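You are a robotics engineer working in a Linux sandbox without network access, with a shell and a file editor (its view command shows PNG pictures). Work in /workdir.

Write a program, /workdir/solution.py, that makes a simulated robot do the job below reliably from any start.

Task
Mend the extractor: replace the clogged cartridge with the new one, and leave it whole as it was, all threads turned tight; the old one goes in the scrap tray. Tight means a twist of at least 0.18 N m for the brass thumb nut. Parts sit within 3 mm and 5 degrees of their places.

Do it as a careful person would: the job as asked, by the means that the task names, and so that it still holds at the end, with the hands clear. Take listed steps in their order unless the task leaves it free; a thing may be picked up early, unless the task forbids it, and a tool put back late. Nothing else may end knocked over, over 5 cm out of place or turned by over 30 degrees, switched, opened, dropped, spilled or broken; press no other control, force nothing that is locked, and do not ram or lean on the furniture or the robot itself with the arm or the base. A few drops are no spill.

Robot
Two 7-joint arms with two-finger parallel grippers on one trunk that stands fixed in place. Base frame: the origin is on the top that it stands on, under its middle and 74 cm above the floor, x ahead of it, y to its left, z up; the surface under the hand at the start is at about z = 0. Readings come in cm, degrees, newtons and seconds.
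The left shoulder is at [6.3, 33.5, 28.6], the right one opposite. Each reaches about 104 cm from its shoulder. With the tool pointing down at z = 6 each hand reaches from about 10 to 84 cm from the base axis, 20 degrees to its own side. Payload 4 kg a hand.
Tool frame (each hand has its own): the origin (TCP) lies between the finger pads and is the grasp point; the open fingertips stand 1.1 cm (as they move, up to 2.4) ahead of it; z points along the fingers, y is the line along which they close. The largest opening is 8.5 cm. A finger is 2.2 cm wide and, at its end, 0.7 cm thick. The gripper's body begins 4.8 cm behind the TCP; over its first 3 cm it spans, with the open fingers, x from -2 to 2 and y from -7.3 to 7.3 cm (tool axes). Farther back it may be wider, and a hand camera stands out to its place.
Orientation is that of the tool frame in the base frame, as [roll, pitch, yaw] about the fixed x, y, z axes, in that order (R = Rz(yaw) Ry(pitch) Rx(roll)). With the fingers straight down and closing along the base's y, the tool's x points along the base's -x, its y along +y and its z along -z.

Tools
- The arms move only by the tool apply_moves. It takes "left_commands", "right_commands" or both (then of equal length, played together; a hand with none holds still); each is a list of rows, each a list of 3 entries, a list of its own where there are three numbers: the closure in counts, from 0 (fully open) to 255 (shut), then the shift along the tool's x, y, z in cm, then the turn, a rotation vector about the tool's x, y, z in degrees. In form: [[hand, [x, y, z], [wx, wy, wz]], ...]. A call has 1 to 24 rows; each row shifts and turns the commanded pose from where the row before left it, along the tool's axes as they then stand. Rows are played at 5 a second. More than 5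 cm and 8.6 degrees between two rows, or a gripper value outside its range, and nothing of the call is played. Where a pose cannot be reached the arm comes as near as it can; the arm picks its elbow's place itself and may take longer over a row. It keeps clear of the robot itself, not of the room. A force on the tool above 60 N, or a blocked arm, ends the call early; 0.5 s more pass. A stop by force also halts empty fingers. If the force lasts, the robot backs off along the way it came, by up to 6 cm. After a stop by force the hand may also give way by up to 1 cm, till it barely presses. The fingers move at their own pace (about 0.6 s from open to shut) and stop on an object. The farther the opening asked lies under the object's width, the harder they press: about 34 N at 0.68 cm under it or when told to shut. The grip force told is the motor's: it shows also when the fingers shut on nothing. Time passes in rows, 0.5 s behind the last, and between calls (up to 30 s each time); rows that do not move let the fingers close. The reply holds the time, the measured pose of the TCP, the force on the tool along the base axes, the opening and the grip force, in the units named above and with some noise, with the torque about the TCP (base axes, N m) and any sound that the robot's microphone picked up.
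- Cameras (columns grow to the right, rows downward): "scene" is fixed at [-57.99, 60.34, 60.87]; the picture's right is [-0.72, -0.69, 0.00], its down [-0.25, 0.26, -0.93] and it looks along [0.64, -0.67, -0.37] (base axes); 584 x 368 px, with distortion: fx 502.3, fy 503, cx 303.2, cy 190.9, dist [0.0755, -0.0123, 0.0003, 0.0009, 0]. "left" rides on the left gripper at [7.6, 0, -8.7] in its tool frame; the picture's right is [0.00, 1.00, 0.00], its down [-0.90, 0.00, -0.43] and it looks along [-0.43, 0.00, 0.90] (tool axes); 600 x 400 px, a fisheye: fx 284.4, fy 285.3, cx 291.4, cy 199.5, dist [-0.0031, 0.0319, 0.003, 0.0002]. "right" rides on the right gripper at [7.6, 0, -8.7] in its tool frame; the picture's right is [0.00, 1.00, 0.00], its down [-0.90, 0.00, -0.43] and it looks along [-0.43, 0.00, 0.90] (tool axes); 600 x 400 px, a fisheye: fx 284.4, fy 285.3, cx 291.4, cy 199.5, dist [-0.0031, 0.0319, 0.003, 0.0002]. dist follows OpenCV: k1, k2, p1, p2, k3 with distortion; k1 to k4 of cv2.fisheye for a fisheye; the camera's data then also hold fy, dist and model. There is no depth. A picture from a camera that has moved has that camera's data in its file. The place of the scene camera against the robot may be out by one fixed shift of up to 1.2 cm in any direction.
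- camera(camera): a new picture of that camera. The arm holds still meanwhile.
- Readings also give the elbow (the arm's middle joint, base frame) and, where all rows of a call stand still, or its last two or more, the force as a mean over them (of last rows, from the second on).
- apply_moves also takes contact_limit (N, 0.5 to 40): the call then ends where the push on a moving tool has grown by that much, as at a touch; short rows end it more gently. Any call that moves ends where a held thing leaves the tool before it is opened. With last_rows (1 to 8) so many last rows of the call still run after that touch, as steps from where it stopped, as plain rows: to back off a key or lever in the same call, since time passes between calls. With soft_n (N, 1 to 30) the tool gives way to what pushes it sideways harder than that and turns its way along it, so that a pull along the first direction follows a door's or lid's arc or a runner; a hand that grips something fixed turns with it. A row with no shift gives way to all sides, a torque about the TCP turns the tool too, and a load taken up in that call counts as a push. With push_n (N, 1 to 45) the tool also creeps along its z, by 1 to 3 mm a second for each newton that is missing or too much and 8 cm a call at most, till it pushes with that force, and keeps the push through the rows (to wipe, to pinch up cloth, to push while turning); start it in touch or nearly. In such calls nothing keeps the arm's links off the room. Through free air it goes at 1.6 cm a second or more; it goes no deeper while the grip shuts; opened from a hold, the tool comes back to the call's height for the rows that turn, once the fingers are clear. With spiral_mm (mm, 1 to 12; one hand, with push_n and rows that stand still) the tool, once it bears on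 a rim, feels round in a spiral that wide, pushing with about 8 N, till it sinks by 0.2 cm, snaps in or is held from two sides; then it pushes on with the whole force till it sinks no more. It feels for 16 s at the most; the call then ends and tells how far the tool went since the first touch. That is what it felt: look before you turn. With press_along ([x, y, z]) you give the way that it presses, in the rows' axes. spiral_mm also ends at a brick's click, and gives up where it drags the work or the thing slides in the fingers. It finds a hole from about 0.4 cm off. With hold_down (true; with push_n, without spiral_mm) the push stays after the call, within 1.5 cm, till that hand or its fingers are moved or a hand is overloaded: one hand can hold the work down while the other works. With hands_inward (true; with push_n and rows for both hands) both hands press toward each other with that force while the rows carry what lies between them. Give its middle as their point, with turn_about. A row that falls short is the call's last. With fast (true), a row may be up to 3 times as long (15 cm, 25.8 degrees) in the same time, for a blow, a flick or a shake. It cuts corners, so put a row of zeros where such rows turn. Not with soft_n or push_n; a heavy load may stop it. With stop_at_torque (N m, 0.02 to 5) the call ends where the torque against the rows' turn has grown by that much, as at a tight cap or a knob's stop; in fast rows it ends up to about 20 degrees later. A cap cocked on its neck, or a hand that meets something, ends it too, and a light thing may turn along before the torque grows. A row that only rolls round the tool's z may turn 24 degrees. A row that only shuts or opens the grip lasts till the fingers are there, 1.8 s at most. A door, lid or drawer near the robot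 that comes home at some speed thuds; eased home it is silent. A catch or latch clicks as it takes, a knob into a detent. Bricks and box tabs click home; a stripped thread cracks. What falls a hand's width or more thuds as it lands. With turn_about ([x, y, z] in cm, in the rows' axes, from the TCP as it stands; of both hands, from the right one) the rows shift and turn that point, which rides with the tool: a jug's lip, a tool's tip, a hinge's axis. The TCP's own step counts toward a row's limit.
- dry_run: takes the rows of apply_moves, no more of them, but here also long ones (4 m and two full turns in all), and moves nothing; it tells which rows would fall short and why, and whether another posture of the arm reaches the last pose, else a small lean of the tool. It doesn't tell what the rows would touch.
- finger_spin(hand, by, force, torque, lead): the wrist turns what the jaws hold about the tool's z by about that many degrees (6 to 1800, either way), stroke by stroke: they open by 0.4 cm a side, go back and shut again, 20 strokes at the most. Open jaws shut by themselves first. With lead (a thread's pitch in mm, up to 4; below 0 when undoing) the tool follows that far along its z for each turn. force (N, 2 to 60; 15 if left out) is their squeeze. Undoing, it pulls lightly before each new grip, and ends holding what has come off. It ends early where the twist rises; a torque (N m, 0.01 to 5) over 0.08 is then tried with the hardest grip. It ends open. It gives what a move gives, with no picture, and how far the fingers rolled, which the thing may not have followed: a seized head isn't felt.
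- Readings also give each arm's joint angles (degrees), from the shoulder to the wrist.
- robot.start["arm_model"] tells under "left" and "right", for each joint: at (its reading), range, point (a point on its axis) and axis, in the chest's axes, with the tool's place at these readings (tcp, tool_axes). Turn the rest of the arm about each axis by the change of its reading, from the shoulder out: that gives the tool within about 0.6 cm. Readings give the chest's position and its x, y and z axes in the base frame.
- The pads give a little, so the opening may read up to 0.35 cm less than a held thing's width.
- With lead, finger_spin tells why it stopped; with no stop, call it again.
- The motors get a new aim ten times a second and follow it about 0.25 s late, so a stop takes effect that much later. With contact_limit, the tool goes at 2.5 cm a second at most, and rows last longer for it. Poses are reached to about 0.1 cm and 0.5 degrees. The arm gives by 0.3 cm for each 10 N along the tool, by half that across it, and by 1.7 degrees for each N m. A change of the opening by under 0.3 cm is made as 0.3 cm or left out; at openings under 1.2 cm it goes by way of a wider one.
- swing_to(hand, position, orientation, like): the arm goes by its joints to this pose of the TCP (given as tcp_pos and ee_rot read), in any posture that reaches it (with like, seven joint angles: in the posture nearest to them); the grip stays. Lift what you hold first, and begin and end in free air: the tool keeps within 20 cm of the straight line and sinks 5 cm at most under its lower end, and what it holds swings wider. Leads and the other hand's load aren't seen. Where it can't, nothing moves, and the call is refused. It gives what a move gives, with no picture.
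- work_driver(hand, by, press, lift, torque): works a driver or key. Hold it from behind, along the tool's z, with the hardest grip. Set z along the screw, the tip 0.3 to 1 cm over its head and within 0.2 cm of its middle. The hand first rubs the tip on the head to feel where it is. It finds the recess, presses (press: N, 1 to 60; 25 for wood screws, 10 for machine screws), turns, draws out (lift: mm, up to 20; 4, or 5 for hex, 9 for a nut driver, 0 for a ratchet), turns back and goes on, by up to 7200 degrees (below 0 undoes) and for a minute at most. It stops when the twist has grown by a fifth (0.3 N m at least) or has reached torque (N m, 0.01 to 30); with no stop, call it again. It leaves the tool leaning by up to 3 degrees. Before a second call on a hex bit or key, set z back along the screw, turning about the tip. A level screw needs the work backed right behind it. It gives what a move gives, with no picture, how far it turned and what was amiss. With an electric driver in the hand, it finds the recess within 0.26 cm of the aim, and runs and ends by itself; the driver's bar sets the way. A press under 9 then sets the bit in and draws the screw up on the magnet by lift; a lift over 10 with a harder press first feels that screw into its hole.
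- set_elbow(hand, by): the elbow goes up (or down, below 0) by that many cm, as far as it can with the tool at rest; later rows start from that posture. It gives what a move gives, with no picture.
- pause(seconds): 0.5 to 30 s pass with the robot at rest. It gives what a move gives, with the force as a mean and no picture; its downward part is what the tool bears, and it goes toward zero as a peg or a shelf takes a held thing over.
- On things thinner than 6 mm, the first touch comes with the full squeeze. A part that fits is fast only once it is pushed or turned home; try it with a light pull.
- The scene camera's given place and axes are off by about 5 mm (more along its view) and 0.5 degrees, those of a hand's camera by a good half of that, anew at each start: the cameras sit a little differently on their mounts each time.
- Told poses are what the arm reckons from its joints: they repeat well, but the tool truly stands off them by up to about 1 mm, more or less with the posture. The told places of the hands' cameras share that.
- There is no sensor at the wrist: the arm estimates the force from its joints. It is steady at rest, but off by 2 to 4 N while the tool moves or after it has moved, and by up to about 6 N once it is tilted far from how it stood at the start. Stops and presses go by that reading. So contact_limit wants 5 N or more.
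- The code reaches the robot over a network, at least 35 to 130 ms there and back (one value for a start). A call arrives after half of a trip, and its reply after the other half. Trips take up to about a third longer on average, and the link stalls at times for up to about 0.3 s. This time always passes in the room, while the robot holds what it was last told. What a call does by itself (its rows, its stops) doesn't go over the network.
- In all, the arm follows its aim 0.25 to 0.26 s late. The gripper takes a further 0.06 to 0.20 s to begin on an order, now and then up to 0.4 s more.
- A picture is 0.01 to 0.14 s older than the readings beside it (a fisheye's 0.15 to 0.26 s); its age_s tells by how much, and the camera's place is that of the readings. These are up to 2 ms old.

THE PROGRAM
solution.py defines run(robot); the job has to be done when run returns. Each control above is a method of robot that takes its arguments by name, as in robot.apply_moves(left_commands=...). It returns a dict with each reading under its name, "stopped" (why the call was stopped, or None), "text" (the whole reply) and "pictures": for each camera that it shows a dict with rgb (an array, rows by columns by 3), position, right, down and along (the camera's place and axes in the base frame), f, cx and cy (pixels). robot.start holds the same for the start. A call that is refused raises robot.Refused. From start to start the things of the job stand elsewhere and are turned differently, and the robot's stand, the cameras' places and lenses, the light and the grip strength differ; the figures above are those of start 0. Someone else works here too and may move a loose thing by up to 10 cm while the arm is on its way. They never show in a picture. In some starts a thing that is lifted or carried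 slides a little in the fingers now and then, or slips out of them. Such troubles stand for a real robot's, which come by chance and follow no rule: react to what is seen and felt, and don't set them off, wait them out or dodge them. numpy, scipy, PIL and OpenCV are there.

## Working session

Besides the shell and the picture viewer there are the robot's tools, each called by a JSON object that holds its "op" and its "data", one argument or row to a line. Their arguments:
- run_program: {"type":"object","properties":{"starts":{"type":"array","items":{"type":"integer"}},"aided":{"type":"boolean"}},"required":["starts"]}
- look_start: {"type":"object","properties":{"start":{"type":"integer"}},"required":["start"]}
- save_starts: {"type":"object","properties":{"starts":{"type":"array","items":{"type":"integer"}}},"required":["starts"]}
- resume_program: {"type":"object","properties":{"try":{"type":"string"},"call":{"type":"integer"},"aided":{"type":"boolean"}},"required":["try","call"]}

Start 0 reads:
time: 0.0
left_tcp_pos: [54.25, -1.53, 31.35]
left_ee_rot: [180.0, 0.0, 179.8]
left_ft_force: [0.0, 0.0, 0.0]
left_wrist_torque: [0.0, 0.0, 0.0]
left_gripper_width: 8.52
left_grasp_force: 0.0
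left_joint angles: [32.4, 42.0, -8.4, 44.0, 5.6, 94.3, 141.9]
left_elbow: [30.0, 18.39, 59.91]
right_tcp_pos: [40.95, -47.1, 29.93]
right_ee_rot: [180.0, -0.1, 180.0]
right_ft_force: [0.0, 0.0, 0.0]
right_wrist_torque: [0.0, 0.0, 0.0]
right_gripper_width: 8.52
right_grasp_force: 0.1
right_joint angles: [12.1, 11.8, 42.1, 97.5, -8.2, 74.0, -148.3]
right_elbow: [14.98, -31.8, 69.71]
chest position: [0.02, -0.01, 28.58]
chest axes: [[1.0, -0.0004, 0.0], [0.0004, 1.0, 0.0], [0.0, 0.0, 1.0]]
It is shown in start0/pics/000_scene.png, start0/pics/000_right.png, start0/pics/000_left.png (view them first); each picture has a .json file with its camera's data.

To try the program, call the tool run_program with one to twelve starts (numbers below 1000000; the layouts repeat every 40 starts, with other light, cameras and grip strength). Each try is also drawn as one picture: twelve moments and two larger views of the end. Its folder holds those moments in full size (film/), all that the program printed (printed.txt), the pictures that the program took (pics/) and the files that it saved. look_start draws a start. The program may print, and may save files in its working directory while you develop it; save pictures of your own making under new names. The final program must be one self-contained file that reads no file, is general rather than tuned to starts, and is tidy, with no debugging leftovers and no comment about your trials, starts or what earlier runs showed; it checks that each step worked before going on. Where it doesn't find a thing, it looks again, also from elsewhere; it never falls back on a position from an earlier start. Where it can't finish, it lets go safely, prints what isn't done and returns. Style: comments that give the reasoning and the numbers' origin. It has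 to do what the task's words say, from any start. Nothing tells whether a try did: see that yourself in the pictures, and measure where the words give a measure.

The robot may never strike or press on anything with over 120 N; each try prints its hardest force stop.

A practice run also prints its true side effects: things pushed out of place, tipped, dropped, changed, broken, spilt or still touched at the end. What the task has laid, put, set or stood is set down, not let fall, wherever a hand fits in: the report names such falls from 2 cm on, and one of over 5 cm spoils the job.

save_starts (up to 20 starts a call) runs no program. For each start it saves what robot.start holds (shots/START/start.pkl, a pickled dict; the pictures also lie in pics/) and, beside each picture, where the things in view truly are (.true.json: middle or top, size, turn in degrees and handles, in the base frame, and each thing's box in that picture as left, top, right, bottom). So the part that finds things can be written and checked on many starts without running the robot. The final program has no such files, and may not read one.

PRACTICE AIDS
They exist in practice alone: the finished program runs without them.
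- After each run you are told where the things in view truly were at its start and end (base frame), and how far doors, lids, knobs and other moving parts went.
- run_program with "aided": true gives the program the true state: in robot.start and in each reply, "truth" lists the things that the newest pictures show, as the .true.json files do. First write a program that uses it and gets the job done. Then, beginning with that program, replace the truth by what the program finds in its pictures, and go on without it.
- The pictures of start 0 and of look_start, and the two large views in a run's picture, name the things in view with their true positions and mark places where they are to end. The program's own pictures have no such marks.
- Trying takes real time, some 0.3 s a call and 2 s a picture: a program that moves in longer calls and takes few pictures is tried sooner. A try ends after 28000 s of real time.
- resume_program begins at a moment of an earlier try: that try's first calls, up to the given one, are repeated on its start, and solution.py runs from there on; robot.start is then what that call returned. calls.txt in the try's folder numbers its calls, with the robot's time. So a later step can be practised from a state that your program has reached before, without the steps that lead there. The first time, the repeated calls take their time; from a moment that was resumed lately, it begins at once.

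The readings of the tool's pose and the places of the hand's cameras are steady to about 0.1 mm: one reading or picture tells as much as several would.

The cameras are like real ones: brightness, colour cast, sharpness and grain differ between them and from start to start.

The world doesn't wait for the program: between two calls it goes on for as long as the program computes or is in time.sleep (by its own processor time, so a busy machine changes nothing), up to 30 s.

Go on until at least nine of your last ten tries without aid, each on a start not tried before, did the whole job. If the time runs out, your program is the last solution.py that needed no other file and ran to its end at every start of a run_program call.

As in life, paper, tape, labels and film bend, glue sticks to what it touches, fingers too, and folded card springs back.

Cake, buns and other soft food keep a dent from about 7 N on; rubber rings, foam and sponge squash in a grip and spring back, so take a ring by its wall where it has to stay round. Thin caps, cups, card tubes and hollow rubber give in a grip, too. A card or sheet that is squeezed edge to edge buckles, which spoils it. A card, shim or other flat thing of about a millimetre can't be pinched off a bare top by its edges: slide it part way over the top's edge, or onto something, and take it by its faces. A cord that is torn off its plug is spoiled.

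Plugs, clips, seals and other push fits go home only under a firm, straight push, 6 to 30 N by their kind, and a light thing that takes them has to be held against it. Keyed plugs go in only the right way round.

```bash
cd /workdir; ls -laR . | head -50; cat start0/pics/*.json; nproc; python3 -V; pip list 2>/dev/null | head -50
```

```text
.:
total 16
drwxr-xr-x  4 agent agent 4096 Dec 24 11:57 .
drwxr-xr-x 22 root  root  4096 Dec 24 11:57 ..
drwxr-xr-x  2 agent agent 4096 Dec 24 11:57 pics
drwxr-xr-x  3 agent agent 4096 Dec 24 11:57 start0

./pics:
total 8
drwxr-xr-x 2 agent agent 4096 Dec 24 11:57 .
drwxr-xr-x 4 agent agent 4096 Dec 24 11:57 ..

./start0:
total 12
drwxr-xr-x 3 agent agent 4096 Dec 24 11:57 .
drwxr-xr-x 4 agent agent 4096 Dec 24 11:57 ..
drwxr-xr-x 2 agent agent 4096 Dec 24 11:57 pics

./start0/pics:
total 1016
drwxr-xr-x 2 agent agent   4096 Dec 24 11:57 .
drwxr-xr-x 3 agent agent   4096 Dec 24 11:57 ..
-rw-r--r-- 1 agent agent    266 Jan  1  1970 000_left.json
-rw-r--r-- 1 agent agent 334300 Jan  1  1970 000_left.png
-rw-r--r-- 1 agent agent    268 Jan  1  1970 000_right.json
-rw-r--r-- 1 agent agent 379576 Jan  1  1970 000_right.png
-rw-r--r-- 1 agent agent    273 Jan  1  1970 000_scene.json
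-rw-r--r-- 1 agent agent 302623 Jan  1  1970 000_scene.png
{"position": [46.6, -1.53, 40.04], "right": [0.003, 1.0, 0.0004], "down": [0.9027, -0.0028, 0.4304], "along": [0.4304, -0.0009, -0.9027], "f": 284.4, "cx": 291.4, "cy": 199.5, "fy": 285.3, "dist": [-0.0031, 0.0319, 0.003, 0.0002], "model": "fisheye", "age_s": 0.216}{"position": [33.24, -47.17, 38.47], "right": [0.0008, 1.0, 0.0011], "down": [0.9033, -0.0012, 0.4289], "along": [0.4289, 0.0006, -0.9033], "f": 284.4, "cx": 291.4, "cy": 199.5, "fy": 285.3, "dist": [-0.0031, 0.0319, 0.003, 0.0002], "model": "fisheye", "age_s": 0.215}{"position": [-57.99, 60.34, 60.87], "right": [-0.7221, -0.6918, 0.0], "down": [-0.2525, 0.2636, -0.931], "along": [0.644, -0.6723, -0.3651], "f": 502.3, "cx": 303.2, "cy": 190.9, "fy": 503.0, "dist": [0.0755, -0.0123, 0.0003, 0.0009, 0], "model": "radial", "age_s": 0.051}2
Python 3.13.15
```

View /workdir/start0/pics/000_scene.png

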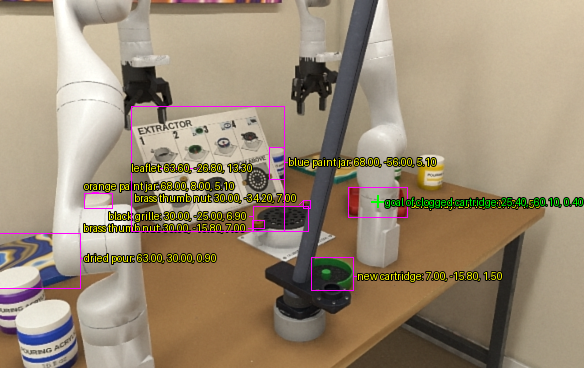

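View /workdir/start0/pics/000_right.png

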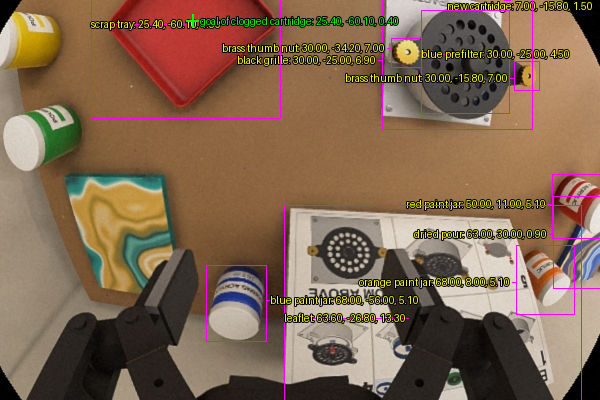

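View /workdir/start0/pics/000_left.png

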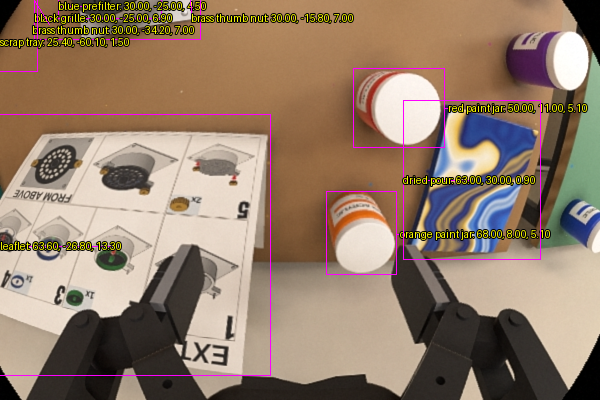

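{"op": "save_starts", "data": {
  "starts": [0,1,2,3,4,5,6,7,8,9,10,11,12,13,14,15,16,17,18,19]
}}

```text
shots/0: start.pkl, pics/000_scene.true.json, pics/000_right.true.json, pics/000_left.true.json
shots/1: start.pkl, pics/000_scene.true.json, pics/000_right.true.json, pics/000_left.true.json
shots/2: start.pkl, pics/000_scene.true.json, pics/000_right.true.json, pics/000_left.true.json
shots/3: start.pkl, pics/000_scene.true.json, pics/000_right.true.json, pics/000_left.true.json
shots/4: start.pkl, pics/000_scene.true.json, pics/000_right.true.json, pics/000_left.true.json
shots/5: start.pkl, pics/000_scene.true.json, pics/000_right.true.json, pics/000_left.true.json
shots/6: start.pkl, pics/000_scene.true.json, pics/000_right.true.json, pics/000_left.true.json
shots/7: start.pkl, pics/000_scene.true.json, pics/000_right.true.json, pics/000_left.true.json
shots/8: start.pkl, pics/000_scene.true.json, pics/000_right.true.json, pics/000_left.true.json
shots/9: start.pkl, pics/000_scene.true.json, pics/000_right.true.json, pics/000_left.true.json
shots/10: start.pkl, pics/000_scene.true.json, pics/000_right.true.json, pics/000_left.true.json
shots/11: start.pkl, pics/000_scene.true.json, pics/000_right.true.json, pics/000_left.true.json
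shots/12: start.pkl, pics/000_scene.true.json, pics/000_right.true.json, pics/000_left.true.json
shots/13: start.pkl, pics/000_scene.true.json, pics/000_right.true.json, pics/000_left.true.json
shots/14: start.pkl, pics/000_scene.true.json, pics/000_right.true.json, pics/000_left.true.json
shots/15: start.pkl, pics/000_scene.true.json, pics/000_right.true.json, pics/000_left.true.json
shots/16: start.pkl, pics/000_scene.true.json, pics/000_right.true.json, pics/000_left.true.json
shots/17: start.pkl, pics/000_scene.true.json, pics/000_right.true.json, pics/000_left.true.json
shots/18: start.pkl, pics/000_scene.true.json, pics/000_right.true.json, pics/000_left.true.json
shots/19: start.pkl, pics/000_scene.true.json, pics/000_right.true.json, pics/000_left.true.json
```

{"op": "look_start", "data": {
  "start": 1
}}

```text
time: 0.0
left_tcp_pos: [45.99, -1.9, 37.71]
left_ee_rot: [-180.0, 0.0, -179.8]
left_ft_force: [0.0, 0.0, 0.0]
left_wrist_torque: [0.0, 0.0, 0.0]
left_gripper_width: 8.51
left_grasp_force: 0.1
left_joint angles: [35.3, 32.1, -12.5, 50.7, 6.7, 97.8, 134.8]
left_elbow: [24.51, 20.61, 64.29]
right_tcp_pos: [43.52, -48.12, 35.0]
right_ee_rot: [180.0, 0.0, -180.0]
right_ft_force: [0.0, 0.0, 0.0]
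right_wrist_torque: [0.0, 0.0, 0.0]
right_gripper_width: 8.51
right_grasp_force: 0.1
right_joint angles: [17.7, 16.3, 54.3, 85.4, -13.3, 85.1, -143.3]
right_elbow: [18.0, -30.01, 68.81]
chest position: [0.01, 0.02, 28.59]
chest axes: [[1.0, 0.0, 0.0], [0.0, 1.0, 0.0], [0.0, 0.0, 1.0]]
pictures: runs/002_start1/pics/000_scene.png, runs/002_start1/pics/000_right.png, runs/002_start1/pics/000_left.png
```

```bash
cd /workdir; ls -R shots/0 runs; cat shots/0/pics/*.true.json; python3 -c "
import pickle
s=pickle.load(open('shots/0/start.pkl','rb'))
for k,v in s.items():
    if k!='pictures': print(k,':',v)
for k,v in s['pictures'].items():
    print(k,{a:(b if a!='rgb' else b.shape) for a,b in v.items()})
"
```

```text
runs:
002_start1

runs/002_start1:
pics

runs/002_start1/pics:
000_left.json
000_left.png
000_right.json
000_right.png
000_scene.json
000_scene.png

shots/0:
pics
start.pkl

shots/0/pics:
000_left.json
000_left.png
000_left.true.json
000_right.json
000_right.png
000_right.true.json
000_scene.json
000_scene.png
000_scene.true.json
{"time_s": 0.0, "things": [{"name": "new cartridge", "centre": [7.0, -15.8, 1.5], "size": [12.0, 12.0, 3.0], "yaw": 147.0, "tilt": 0, "foot_top_z": [0.0, 3.0]}, {"name": "blue prefilter", "centre": [30.0, -25.0, 4.5], "size": [12.0, 12.0, 2.2], "yaw": -90.0, "tilt": 0, "foot_top_z": [3.4, 5.6], "box": [58, -89, 161, 18]}, {"name": "black grille", "centre": [30.0, -25.0, 6.9], "size": [21.0, 14.4, 2.3], "yaw": -90.0, "tilt": 0, "foot_top_z": [5.7, 8.0], "box": [34, -110, 200, 39]}, {"name": "brass thumb nut", "centre": [30.0, -15.8, 7.0], "size": [2.7, 2.7, 1.5], "yaw": -90.0, "tilt": 0, "foot_top_z": [6.2, 7.7], "box": [152, -72, 187, -41]}, {"name": "brass thumb nut", "centre": [30.0, -34.2, 7.0], "size": [2.7, 2.7, 1.5], "yaw": -90.0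, "tilt": 0, "foot_top_z": [6.2, 7.7], "box": [32, -40, 66, -3]}, {"name": "scrap tray", "top": [25.4, -60.1, 0.4], "size": [16.4, 16.4], "yaw": -51.0}, {"name": "red paint jar", "centre": [50.0, 11.0, 5.1], "size": [8.2, 8.2, 10.2], "yaw": -74.0, "tilt": 0, "foot_top_z": [0.0, 10.2], "box": [353, 68, 444, 147]}, {"name": "orange paint jar", "centre": [68.0, 8.0, 5.1], "size": [8.2, 8.2, 10.2], "yaw": -110.0, "tilt": 0, "foot_top_z": [0.0, 10.2], "box": [326, 191, 396, 274]}, {"name": "leaflet", "centre": [63.6, -26.8, 13.3], "size": [42.0, 19.3, 26.5], "yaw": -94.0, "tilt": 0, "foot_top_z": [0.0, 26.5], "box": [-47, 114, 270, 375]}, {"name": "scrap tray", "centre": [25.4, -60.1, 1.5], "size": [17.0, 17.0, 3.0], "yaw": -51.0, "tilt": 0, "foot_top_z": [0.0, 3.0], "box": [-35, -54, 37, 71]}, {"name": "blue paint jar", "centre": [68.0, -56.0, 5.1], "size": [8.2, 8.2, 10.2], "yaw": -106.0, "tilt": 0, "foot_top_z": [0.0, 10.2]}, {"name": "dried pour", "centre": [63.0, 30.0, 0.9], "size": [20.0, 25.0, 1.8], "yaw": -95.0, "tilt": 0, "foot_top_z": [0.0, 1.8], "box": [403, 100, 540, 259]}]}{"time_s": 0.0, "things": [{"name": "new cartridge", "centre": [7.0, -15.8, 1.5], "size": [12.0, 12.0, 3.0], "yaw": 147.0, "tilt": 0, "foot_top_z": [0.0, 3.0], "box": [447, -121, 574, -5]}, {"name": "blue prefilter", "centre": [30.0, -25.0, 4.5], "size": [12.0, 12.0, 2.2], "yaw": -90.0, "tilt": 0, "foot_top_z": [3.4, 5.6], "box": [421, 10, 509, 113]}, {"name": "black grille", "centre": [30.0, -25.0, 6.9], "size": [21.0, 14.4, 2.3], "yaw": -90.0, "tilt": 0, "foot_top_z": [5.7, 8.0], "box": [382, -11, 532, 129]}, {"name": "brass thumb nut", "centre": [30.0, -15.8, 7.0], "size": [2.7, 2.7, 1.5], "yaw": -90.0, "tilt": 0, "foot_top_z": [6.2, 7.7], "box": [514, 61, 539, 90]}, {"name": "brass thumb nut",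 "centre": [30.0, -34.2, 7.0], "size": [2.7, 2.7, 1.5], "yaw": -90.0, "tilt": 0, "foot_top_z": [6.2, 7.7], "box": [391, 38, 421, 67]}, {"name": "scrap tray", "top": [25.4, -60.1, 0.4], "size": [16.4, 16.4], "yaw": -51.0}, {"name": "red paint jar", "centre": [50.0, 11.0, 5.1], "size": [8.2, 8.2, 10.2], "yaw": -74.0, "tilt": 0, "foot_top_z": [0.0, 10.2], "box": [552, 174, 615, 238]}, {"name": "orange paint jar", "centre": [68.0, 8.0, 5.1], "size": [8.2, 8.2, 10.2], "yaw": -110.0, "tilt": 0, "foot_top_z": [0.0, 10.2], "box": [516, 245, 574, 314]}, {"name": "leaflet", "centre": [63.6, -26.8, 13.3], "size": [42.0, 19.3, 26.5], "yaw": -94.0, "tilt": 0, "foot_top_z": [0.0, 26.5], "box": [284, 205, 581, 434]}, {"name": "scrap tray", "centre": [25.4, -60.1, 1.5], "size": [17.0, 17.0, 3.0], "yaw": -51.0, "tilt": 0, "foot_top_z": [0.0, 3.0], "box": [91, -72, 280, 118]}, {"name": "blue paint jar", "centre": [68.0, -56.0, 5.1], "size": [8.2, 8.2, 10.2], "yaw": -106.0, "tilt": 0, "foot_top_z": [0.0, 10.2], "box": [206, 265, 266, 341]}, {"name": "dried pour", "centre": [63.0, 30.0, 0.9], "size": [20.0, 25.0, 1.8], "yaw": -95.0, "tilt": 0, "foot_top_z": [0.0, 1.8], "box": [553, 196, 631, 288]}]}{"time_s": 0.0, "things": [{"name": "new cartridge", "centre": [7.0, -15.8, 1.5], "size": [12.0, 12.0, 3.0], "yaw": 147.0, "tilt": 0, "foot_top_z": [0.0, 3.0], "box": [311, 257, 353, 290]}, {"name": "blue prefilter", "centre": [30.0, -25.0, 4.5], "size": [12.0, 12.0, 2.2], "yaw": -90.0, "tilt": 0, "foot_top_z": [3.4, 5.6]}, {"name": "black grille", "centre": [30.0, -25.0, 6.9], "size": [21.0, 14.4, 2.3], "yaw": -90.0, "tilt": 0, "foot_top_z": [5.7, 8.0], "box": [253, 206, 308, 231]}, {"name": "brass thumb nut", "centre": [30.0, -15.8, 7.0], "size": [2.7, 2.7, 1.5], "yaw": -90.0, "tilt": 0, "foot_top_z":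 [6.2, 7.7], "box": [252, 220, 264, 228]}, {"name": "brass thumb nut", "centre": [30.0, -34.2, 7.0], "size": [2.7, 2.7, 1.5], "yaw": -90.0, "tilt": 0, "foot_top_z": [6.2, 7.7], "box": [303, 200, 310, 208]}, {"name": "scrap tray", "top": [25.4, -60.1, 0.4], "size": [16.4, 16.4], "yaw": -51.0}, {"name": "red paint jar", "centre": [50.0, 11.0, 5.1], "size": [8.2, 8.2, 10.2], "yaw": -74.0, "tilt": 0, "foot_top_z": [0.0, 10.2]}, {"name": "orange paint jar", "centre": [68.0, 8.0, 5.1], "size": [8.2, 8.2, 10.2], "yaw": -110.0, "tilt": 0, "foot_top_z": [0.0, 10.2], "box": [84, 193, 112, 208]}, {"name": "leaflet", "centre": [63.6, -26.8, 13.3], "size": [42.0, 19.3, 26.5], "yaw": -94.0, "tilt": 0, "foot_top_z": [0.0, 26.5], "box": [131, 106, 284, 231]}, {"name": "scrap tray", "centre": [25.4, -60.1, 1.5], "size": [17.0, 17.0, 3.0], "yaw": -51.0, "tilt": 0, "foot_top_z": [0.0, 3.0], "box": [348, 187, 407, 217]}, {"name": "blue paint jar", "centre": [68.0, -56.0, 5.1], "size": [8.2, 8.2, 10.2], "yaw": -106.0, "tilt": 0, "foot_top_z": [0.0, 10.2], "box": [269, 147, 284, 179]}, {"name": "dried pour", "centre": [63.0, 30.0, 0.9], "size": [20.0, 25.0, 1.8], "yaw": -95.0, "tilt": 0, "foot_top_z": [0.0, 1.8], "box": [-3, 233, 80, 288]}]}stopped : None
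text : time: 0.0
left_tcp_pos: [54.25, -1.53, 31.35]
left_ee_rot: [180.0, 0.0, 179.8]
left_ft_force: [0.0, 0.0, 0.0]
left_wrist_torque: [0.0, 0.0, 0.0]
left_gripper_width: 8.52
left_grasp_force: 0.0
left_joint angles: [32.4, 42.0, -8.4, 44.0, 5.6, 94.3, 141.9]
left_elbow: [30.0, 18.39, 59.91]
right_tcp_pos: [40.95, -47.1, 29.93]
right_ee_rot: [180.0, -0.1, 180.0]
right_ft_force: [0.0, 0.0, 0.0]
right_wrist_torque: [0.0, 0.0, 0.0]
right_gripper_width: 8.52
right_grasp_force: 0.1
right_joint angles: [12.1, 11.8, 42.1, 97.5, -8.2, 74.0, -148.3]
right_elbow: [14.98, -31.8, 69.71]
chest position: [0.02, -0.01, 28.58]
chest axes: [[1.0, -0.0004, 0.0], [0.0004, 1.0, 0.0], [0.0, 0.0, 1.0]]
time : 0.0
left_tcp_pos : [54.25, -1.53, 31.35]
left_ee_rot : [180.0, 0.0, 179.8]
left_ft_force : [0.0, 0.0, 0.0]
left_wrist_torque : [0.0, 0.0, 0.0]
left_gripper_width : 8.52
left_grasp_force : 0.0
left_joint angles : [32.4, 42.0, -8.4, 44.0, 5.6, 94.3, 141.9]
left_elbow : [30.0, 18.39, 59.91]
right_tcp_pos : [40.95, -47.1, 29.93]
right_ee_rot : [180.0, -0.1, 180.0]
right_ft_force : [0.0, 0.0, 0.0]
right_wrist_torque : [0.0, 0.0, 0.0]
right_gripper_width : 8.52
right_grasp_force : 0.1
right_joint angles : [12.1, 11.8, 42.1, 97.5, -8.2, 74.0, -148.3]
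right_elbow : [14.98, -31.8, 69.71]
chest position : [0.02, -0.01, 28.58]
chest axes : [[1.0, -0.0004, 0.0], [0.0004, 1.0, 0.0], [0.0, 0.0, 1.0]]
arm_model : {'left': {'at': [32.37, 42.03, -8.4, 43.97, 5.64, 94.26, 141.92], 'range': [[-175.0, 175.0], [-126.0, 126.0], [-175.0, 175.0], [2.0, 145.0], [-175.0, 175.0], [-117.0, 117.0], [-175.0, 175.0]], 'point': [[6.0, 33.0, -12.83], [6.29, 33.45, 0.0], [18.53, 26.45, 15.63], [30.03, 18.41, 31.32], [45.96, 5.06, 32.94], [54.25, -1.49, 33.73], [54.25, -1.5, 16.99]], 'axis': [[0.0, 0.0, -1.0], [0.5354, 0.8446, 0.0], [0.5655, -0.3585, 0.7428], [0.6213, 0.7775, -0.0978], [0.7836, -0.6168, 0.0748], [0.6185, 0.7858, 0.0002], [0.0005, -0.0002, -1.0]], 'slides': [False, False, False, False, False, False, False], 'tcp': [54.26, -1.5, 2.78], 'tool_axes': [[-1.0, 0.0023, -0.0005], [0.0023, 1.0, -0.0002], [0.0005, -0.0002, -1.0]]}, 'right': {'at': [12.1, 11.82, 42.14, 97.45, -8.23, 73.97, -148.29], 'range': [[-175.0, 175.0], [-126.0, 126.0], [-175.0, 175.0], [2.0, 145.0], [-175.0, 175.0], [-117.0, 117.0], [-175.0, 175.0]], 'point': [[6.0, -33.0, -12.83], [6.11, -33.53, 0.0], [10.46, -33.25, 20.6], [14.99, -31.79, 41.1], [32.33, -41.77, 35.23], [40.99, -47.11, 32.29], [40.98, -47.09, 15.54]], 'axis': [[0.0, 0.0, 1.0], [-0.2096, 0.9778, 0.0], [-0.2003, -0.0429, -0.9788], [0.4868, 0.8626, -0.1375], [-0.8171, 0.5053, 0.2775], [0.526, 0.8505, 0.0], [0.0013, -0.0008, 1.0]], 'slides': [False, False, False, False, False, False, False], 'tcp': [40.96, -47.07, 1.34], 'tool_axes': [[-1.0, 0.0004, 0.0013], [0.0004, 1.0, 0.0008], [-0.0013, 0.0008, -1.0]]}}
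scene {'position': array([-57.99,  60.34,  60.87]), 'right': array([-0.7221, -0.6918,  0.    ]), 'down': array([-0.2525,  0.2636, -0.931 ]), 'along': array([ 0.644 , -0.6723, -0.3651]), 'f': 502.3, 'cx': 303.2, 'cy': 190.9, 'fy': 503.0, 'dist': array([ 0.0755, -0.0123,  0.0003,  0.0009,  0.    ]), 'model': 'radial', 'age_s': 0.051, 'rgb': (368, 584, 3)}
right {'position': array([ 33.24, -47.17,  38.47]), 'right': array([8.0e-04, 1.0e+00, 1.1e-03]), 'down': array([ 0.9033, -0.0012,  0.4289]), 'along': array([ 4.289e-01,  6.000e-04, -9.033e-01]), 'f': 284.4, 'cx': 291.4, 'cy': 199.5, 'fy': 285.3, 'dist': array([-0.0031,  0.0319,  0.003 ,  0.0002]), 'model': 'fisheye', 'age_s': 0.215, 'rgb': (400, 600, 3)}
left {'position': array([46.6 , -1.53, 40.04]), 'right': array([3.e-03, 1.e+00, 4.e-04]), 'down': array([ 0.9027, -0.0028,  0.4304]), 'along': array([ 4.304e-01, -9.000e-04, -9.027e-01]), 'f': 284.4, 'cx': 291.4, 'cy': 199.5, 'fy': 285.3, 'dist': array([-0.0031,  0.0319,  0.003 ,  0.0002]), 'model': 'fisheye', 'age_s': 0.216, 'rgb': (400, 600, 3)}
```

View /workdir/runs/002_start1/pics/000_scene.png

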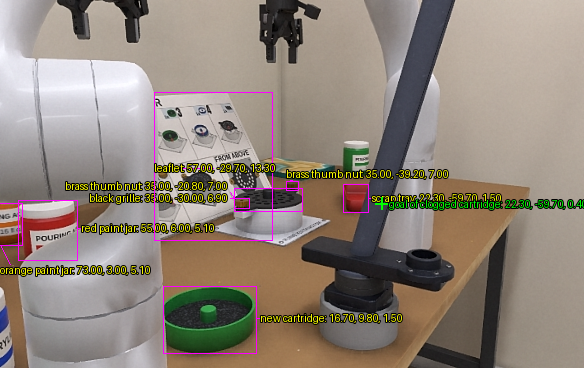

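{"op": "save_starts", "data": {
  "starts": [20,21,22,23,24,25,26,27,28,29,30,31,32,33,34,35,36,37,38,39]
}}

```text
shots/20: start.pkl, pics/000_scene.true.json, pics/000_right.true.json, pics/000_left.true.json
shots/21: start.pkl, pics/000_scene.true.json, pics/000_right.true.json, pics/000_left.true.json
shots/22: start.pkl, pics/000_scene.true.json, pics/000_right.true.json, pics/000_left.true.json
shots/23: start.pkl, pics/000_scene.true.json, pics/000_right.true.json, pics/000_left.true.json
shots/24: start.pkl, pics/000_scene.true.json, pics/000_right.true.json, pics/000_left.true.json
shots/25: start.pkl, pics/000_scene.true.json, pics/000_right.true.json, pics/000_left.true.json
shots/26: start.pkl, pics/000_scene.true.json, pics/000_right.true.json, pics/000_left.true.json
shots/27: start.pkl, pics/000_scene.true.json, pics/000_right.true.json, pics/000_left.true.json
shots/28: start.pkl, pics/000_scene.true.json, pics/000_right.true.json, pics/000_left.true.json
shots/29: start.pkl, pics/000_scene.true.json, pics/000_right.true.json, pics/000_left.true.json
shots/30: start.pkl, pics/000_scene.true.json, pics/000_right.true.json, pics/000_left.true.json
shots/31: start.pkl, pics/000_scene.true.json, pics/000_right.true.json, pics/000_left.true.json
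shots/32: start.pkl, pics/000_scene.true.json, pics/000_right.true.json, pics/000_left.true.json
shots/33: start.pkl, pics/000_scene.true.json, pics/000_right.true.json, pics/000_left.true.json
shots/34: start.pkl, pics/000_scene.true.json, pics/000_right.true.json, pics/000_left.true.json
shots/35: start.pkl, pics/000_scene.true.json, pics/000_right.true.json, pics/000_left.true.json
shots/36: start.pkl, pics/000_scene.true.json, pics/000_right.true.json, pics/000_left.true.json
shots/37: start.pkl, pics/000_scene.true.json, pics/000_right.true.json, pics/000_left.true.json
shots/38: start.pkl, pics/000_scene.true.json, pics/000_right.true.json, pics/000_left.true.json
shots/39: start.pkl, pics/000_scene.true.json, pics/000_right.true.json, pics/000_left.true.json
```

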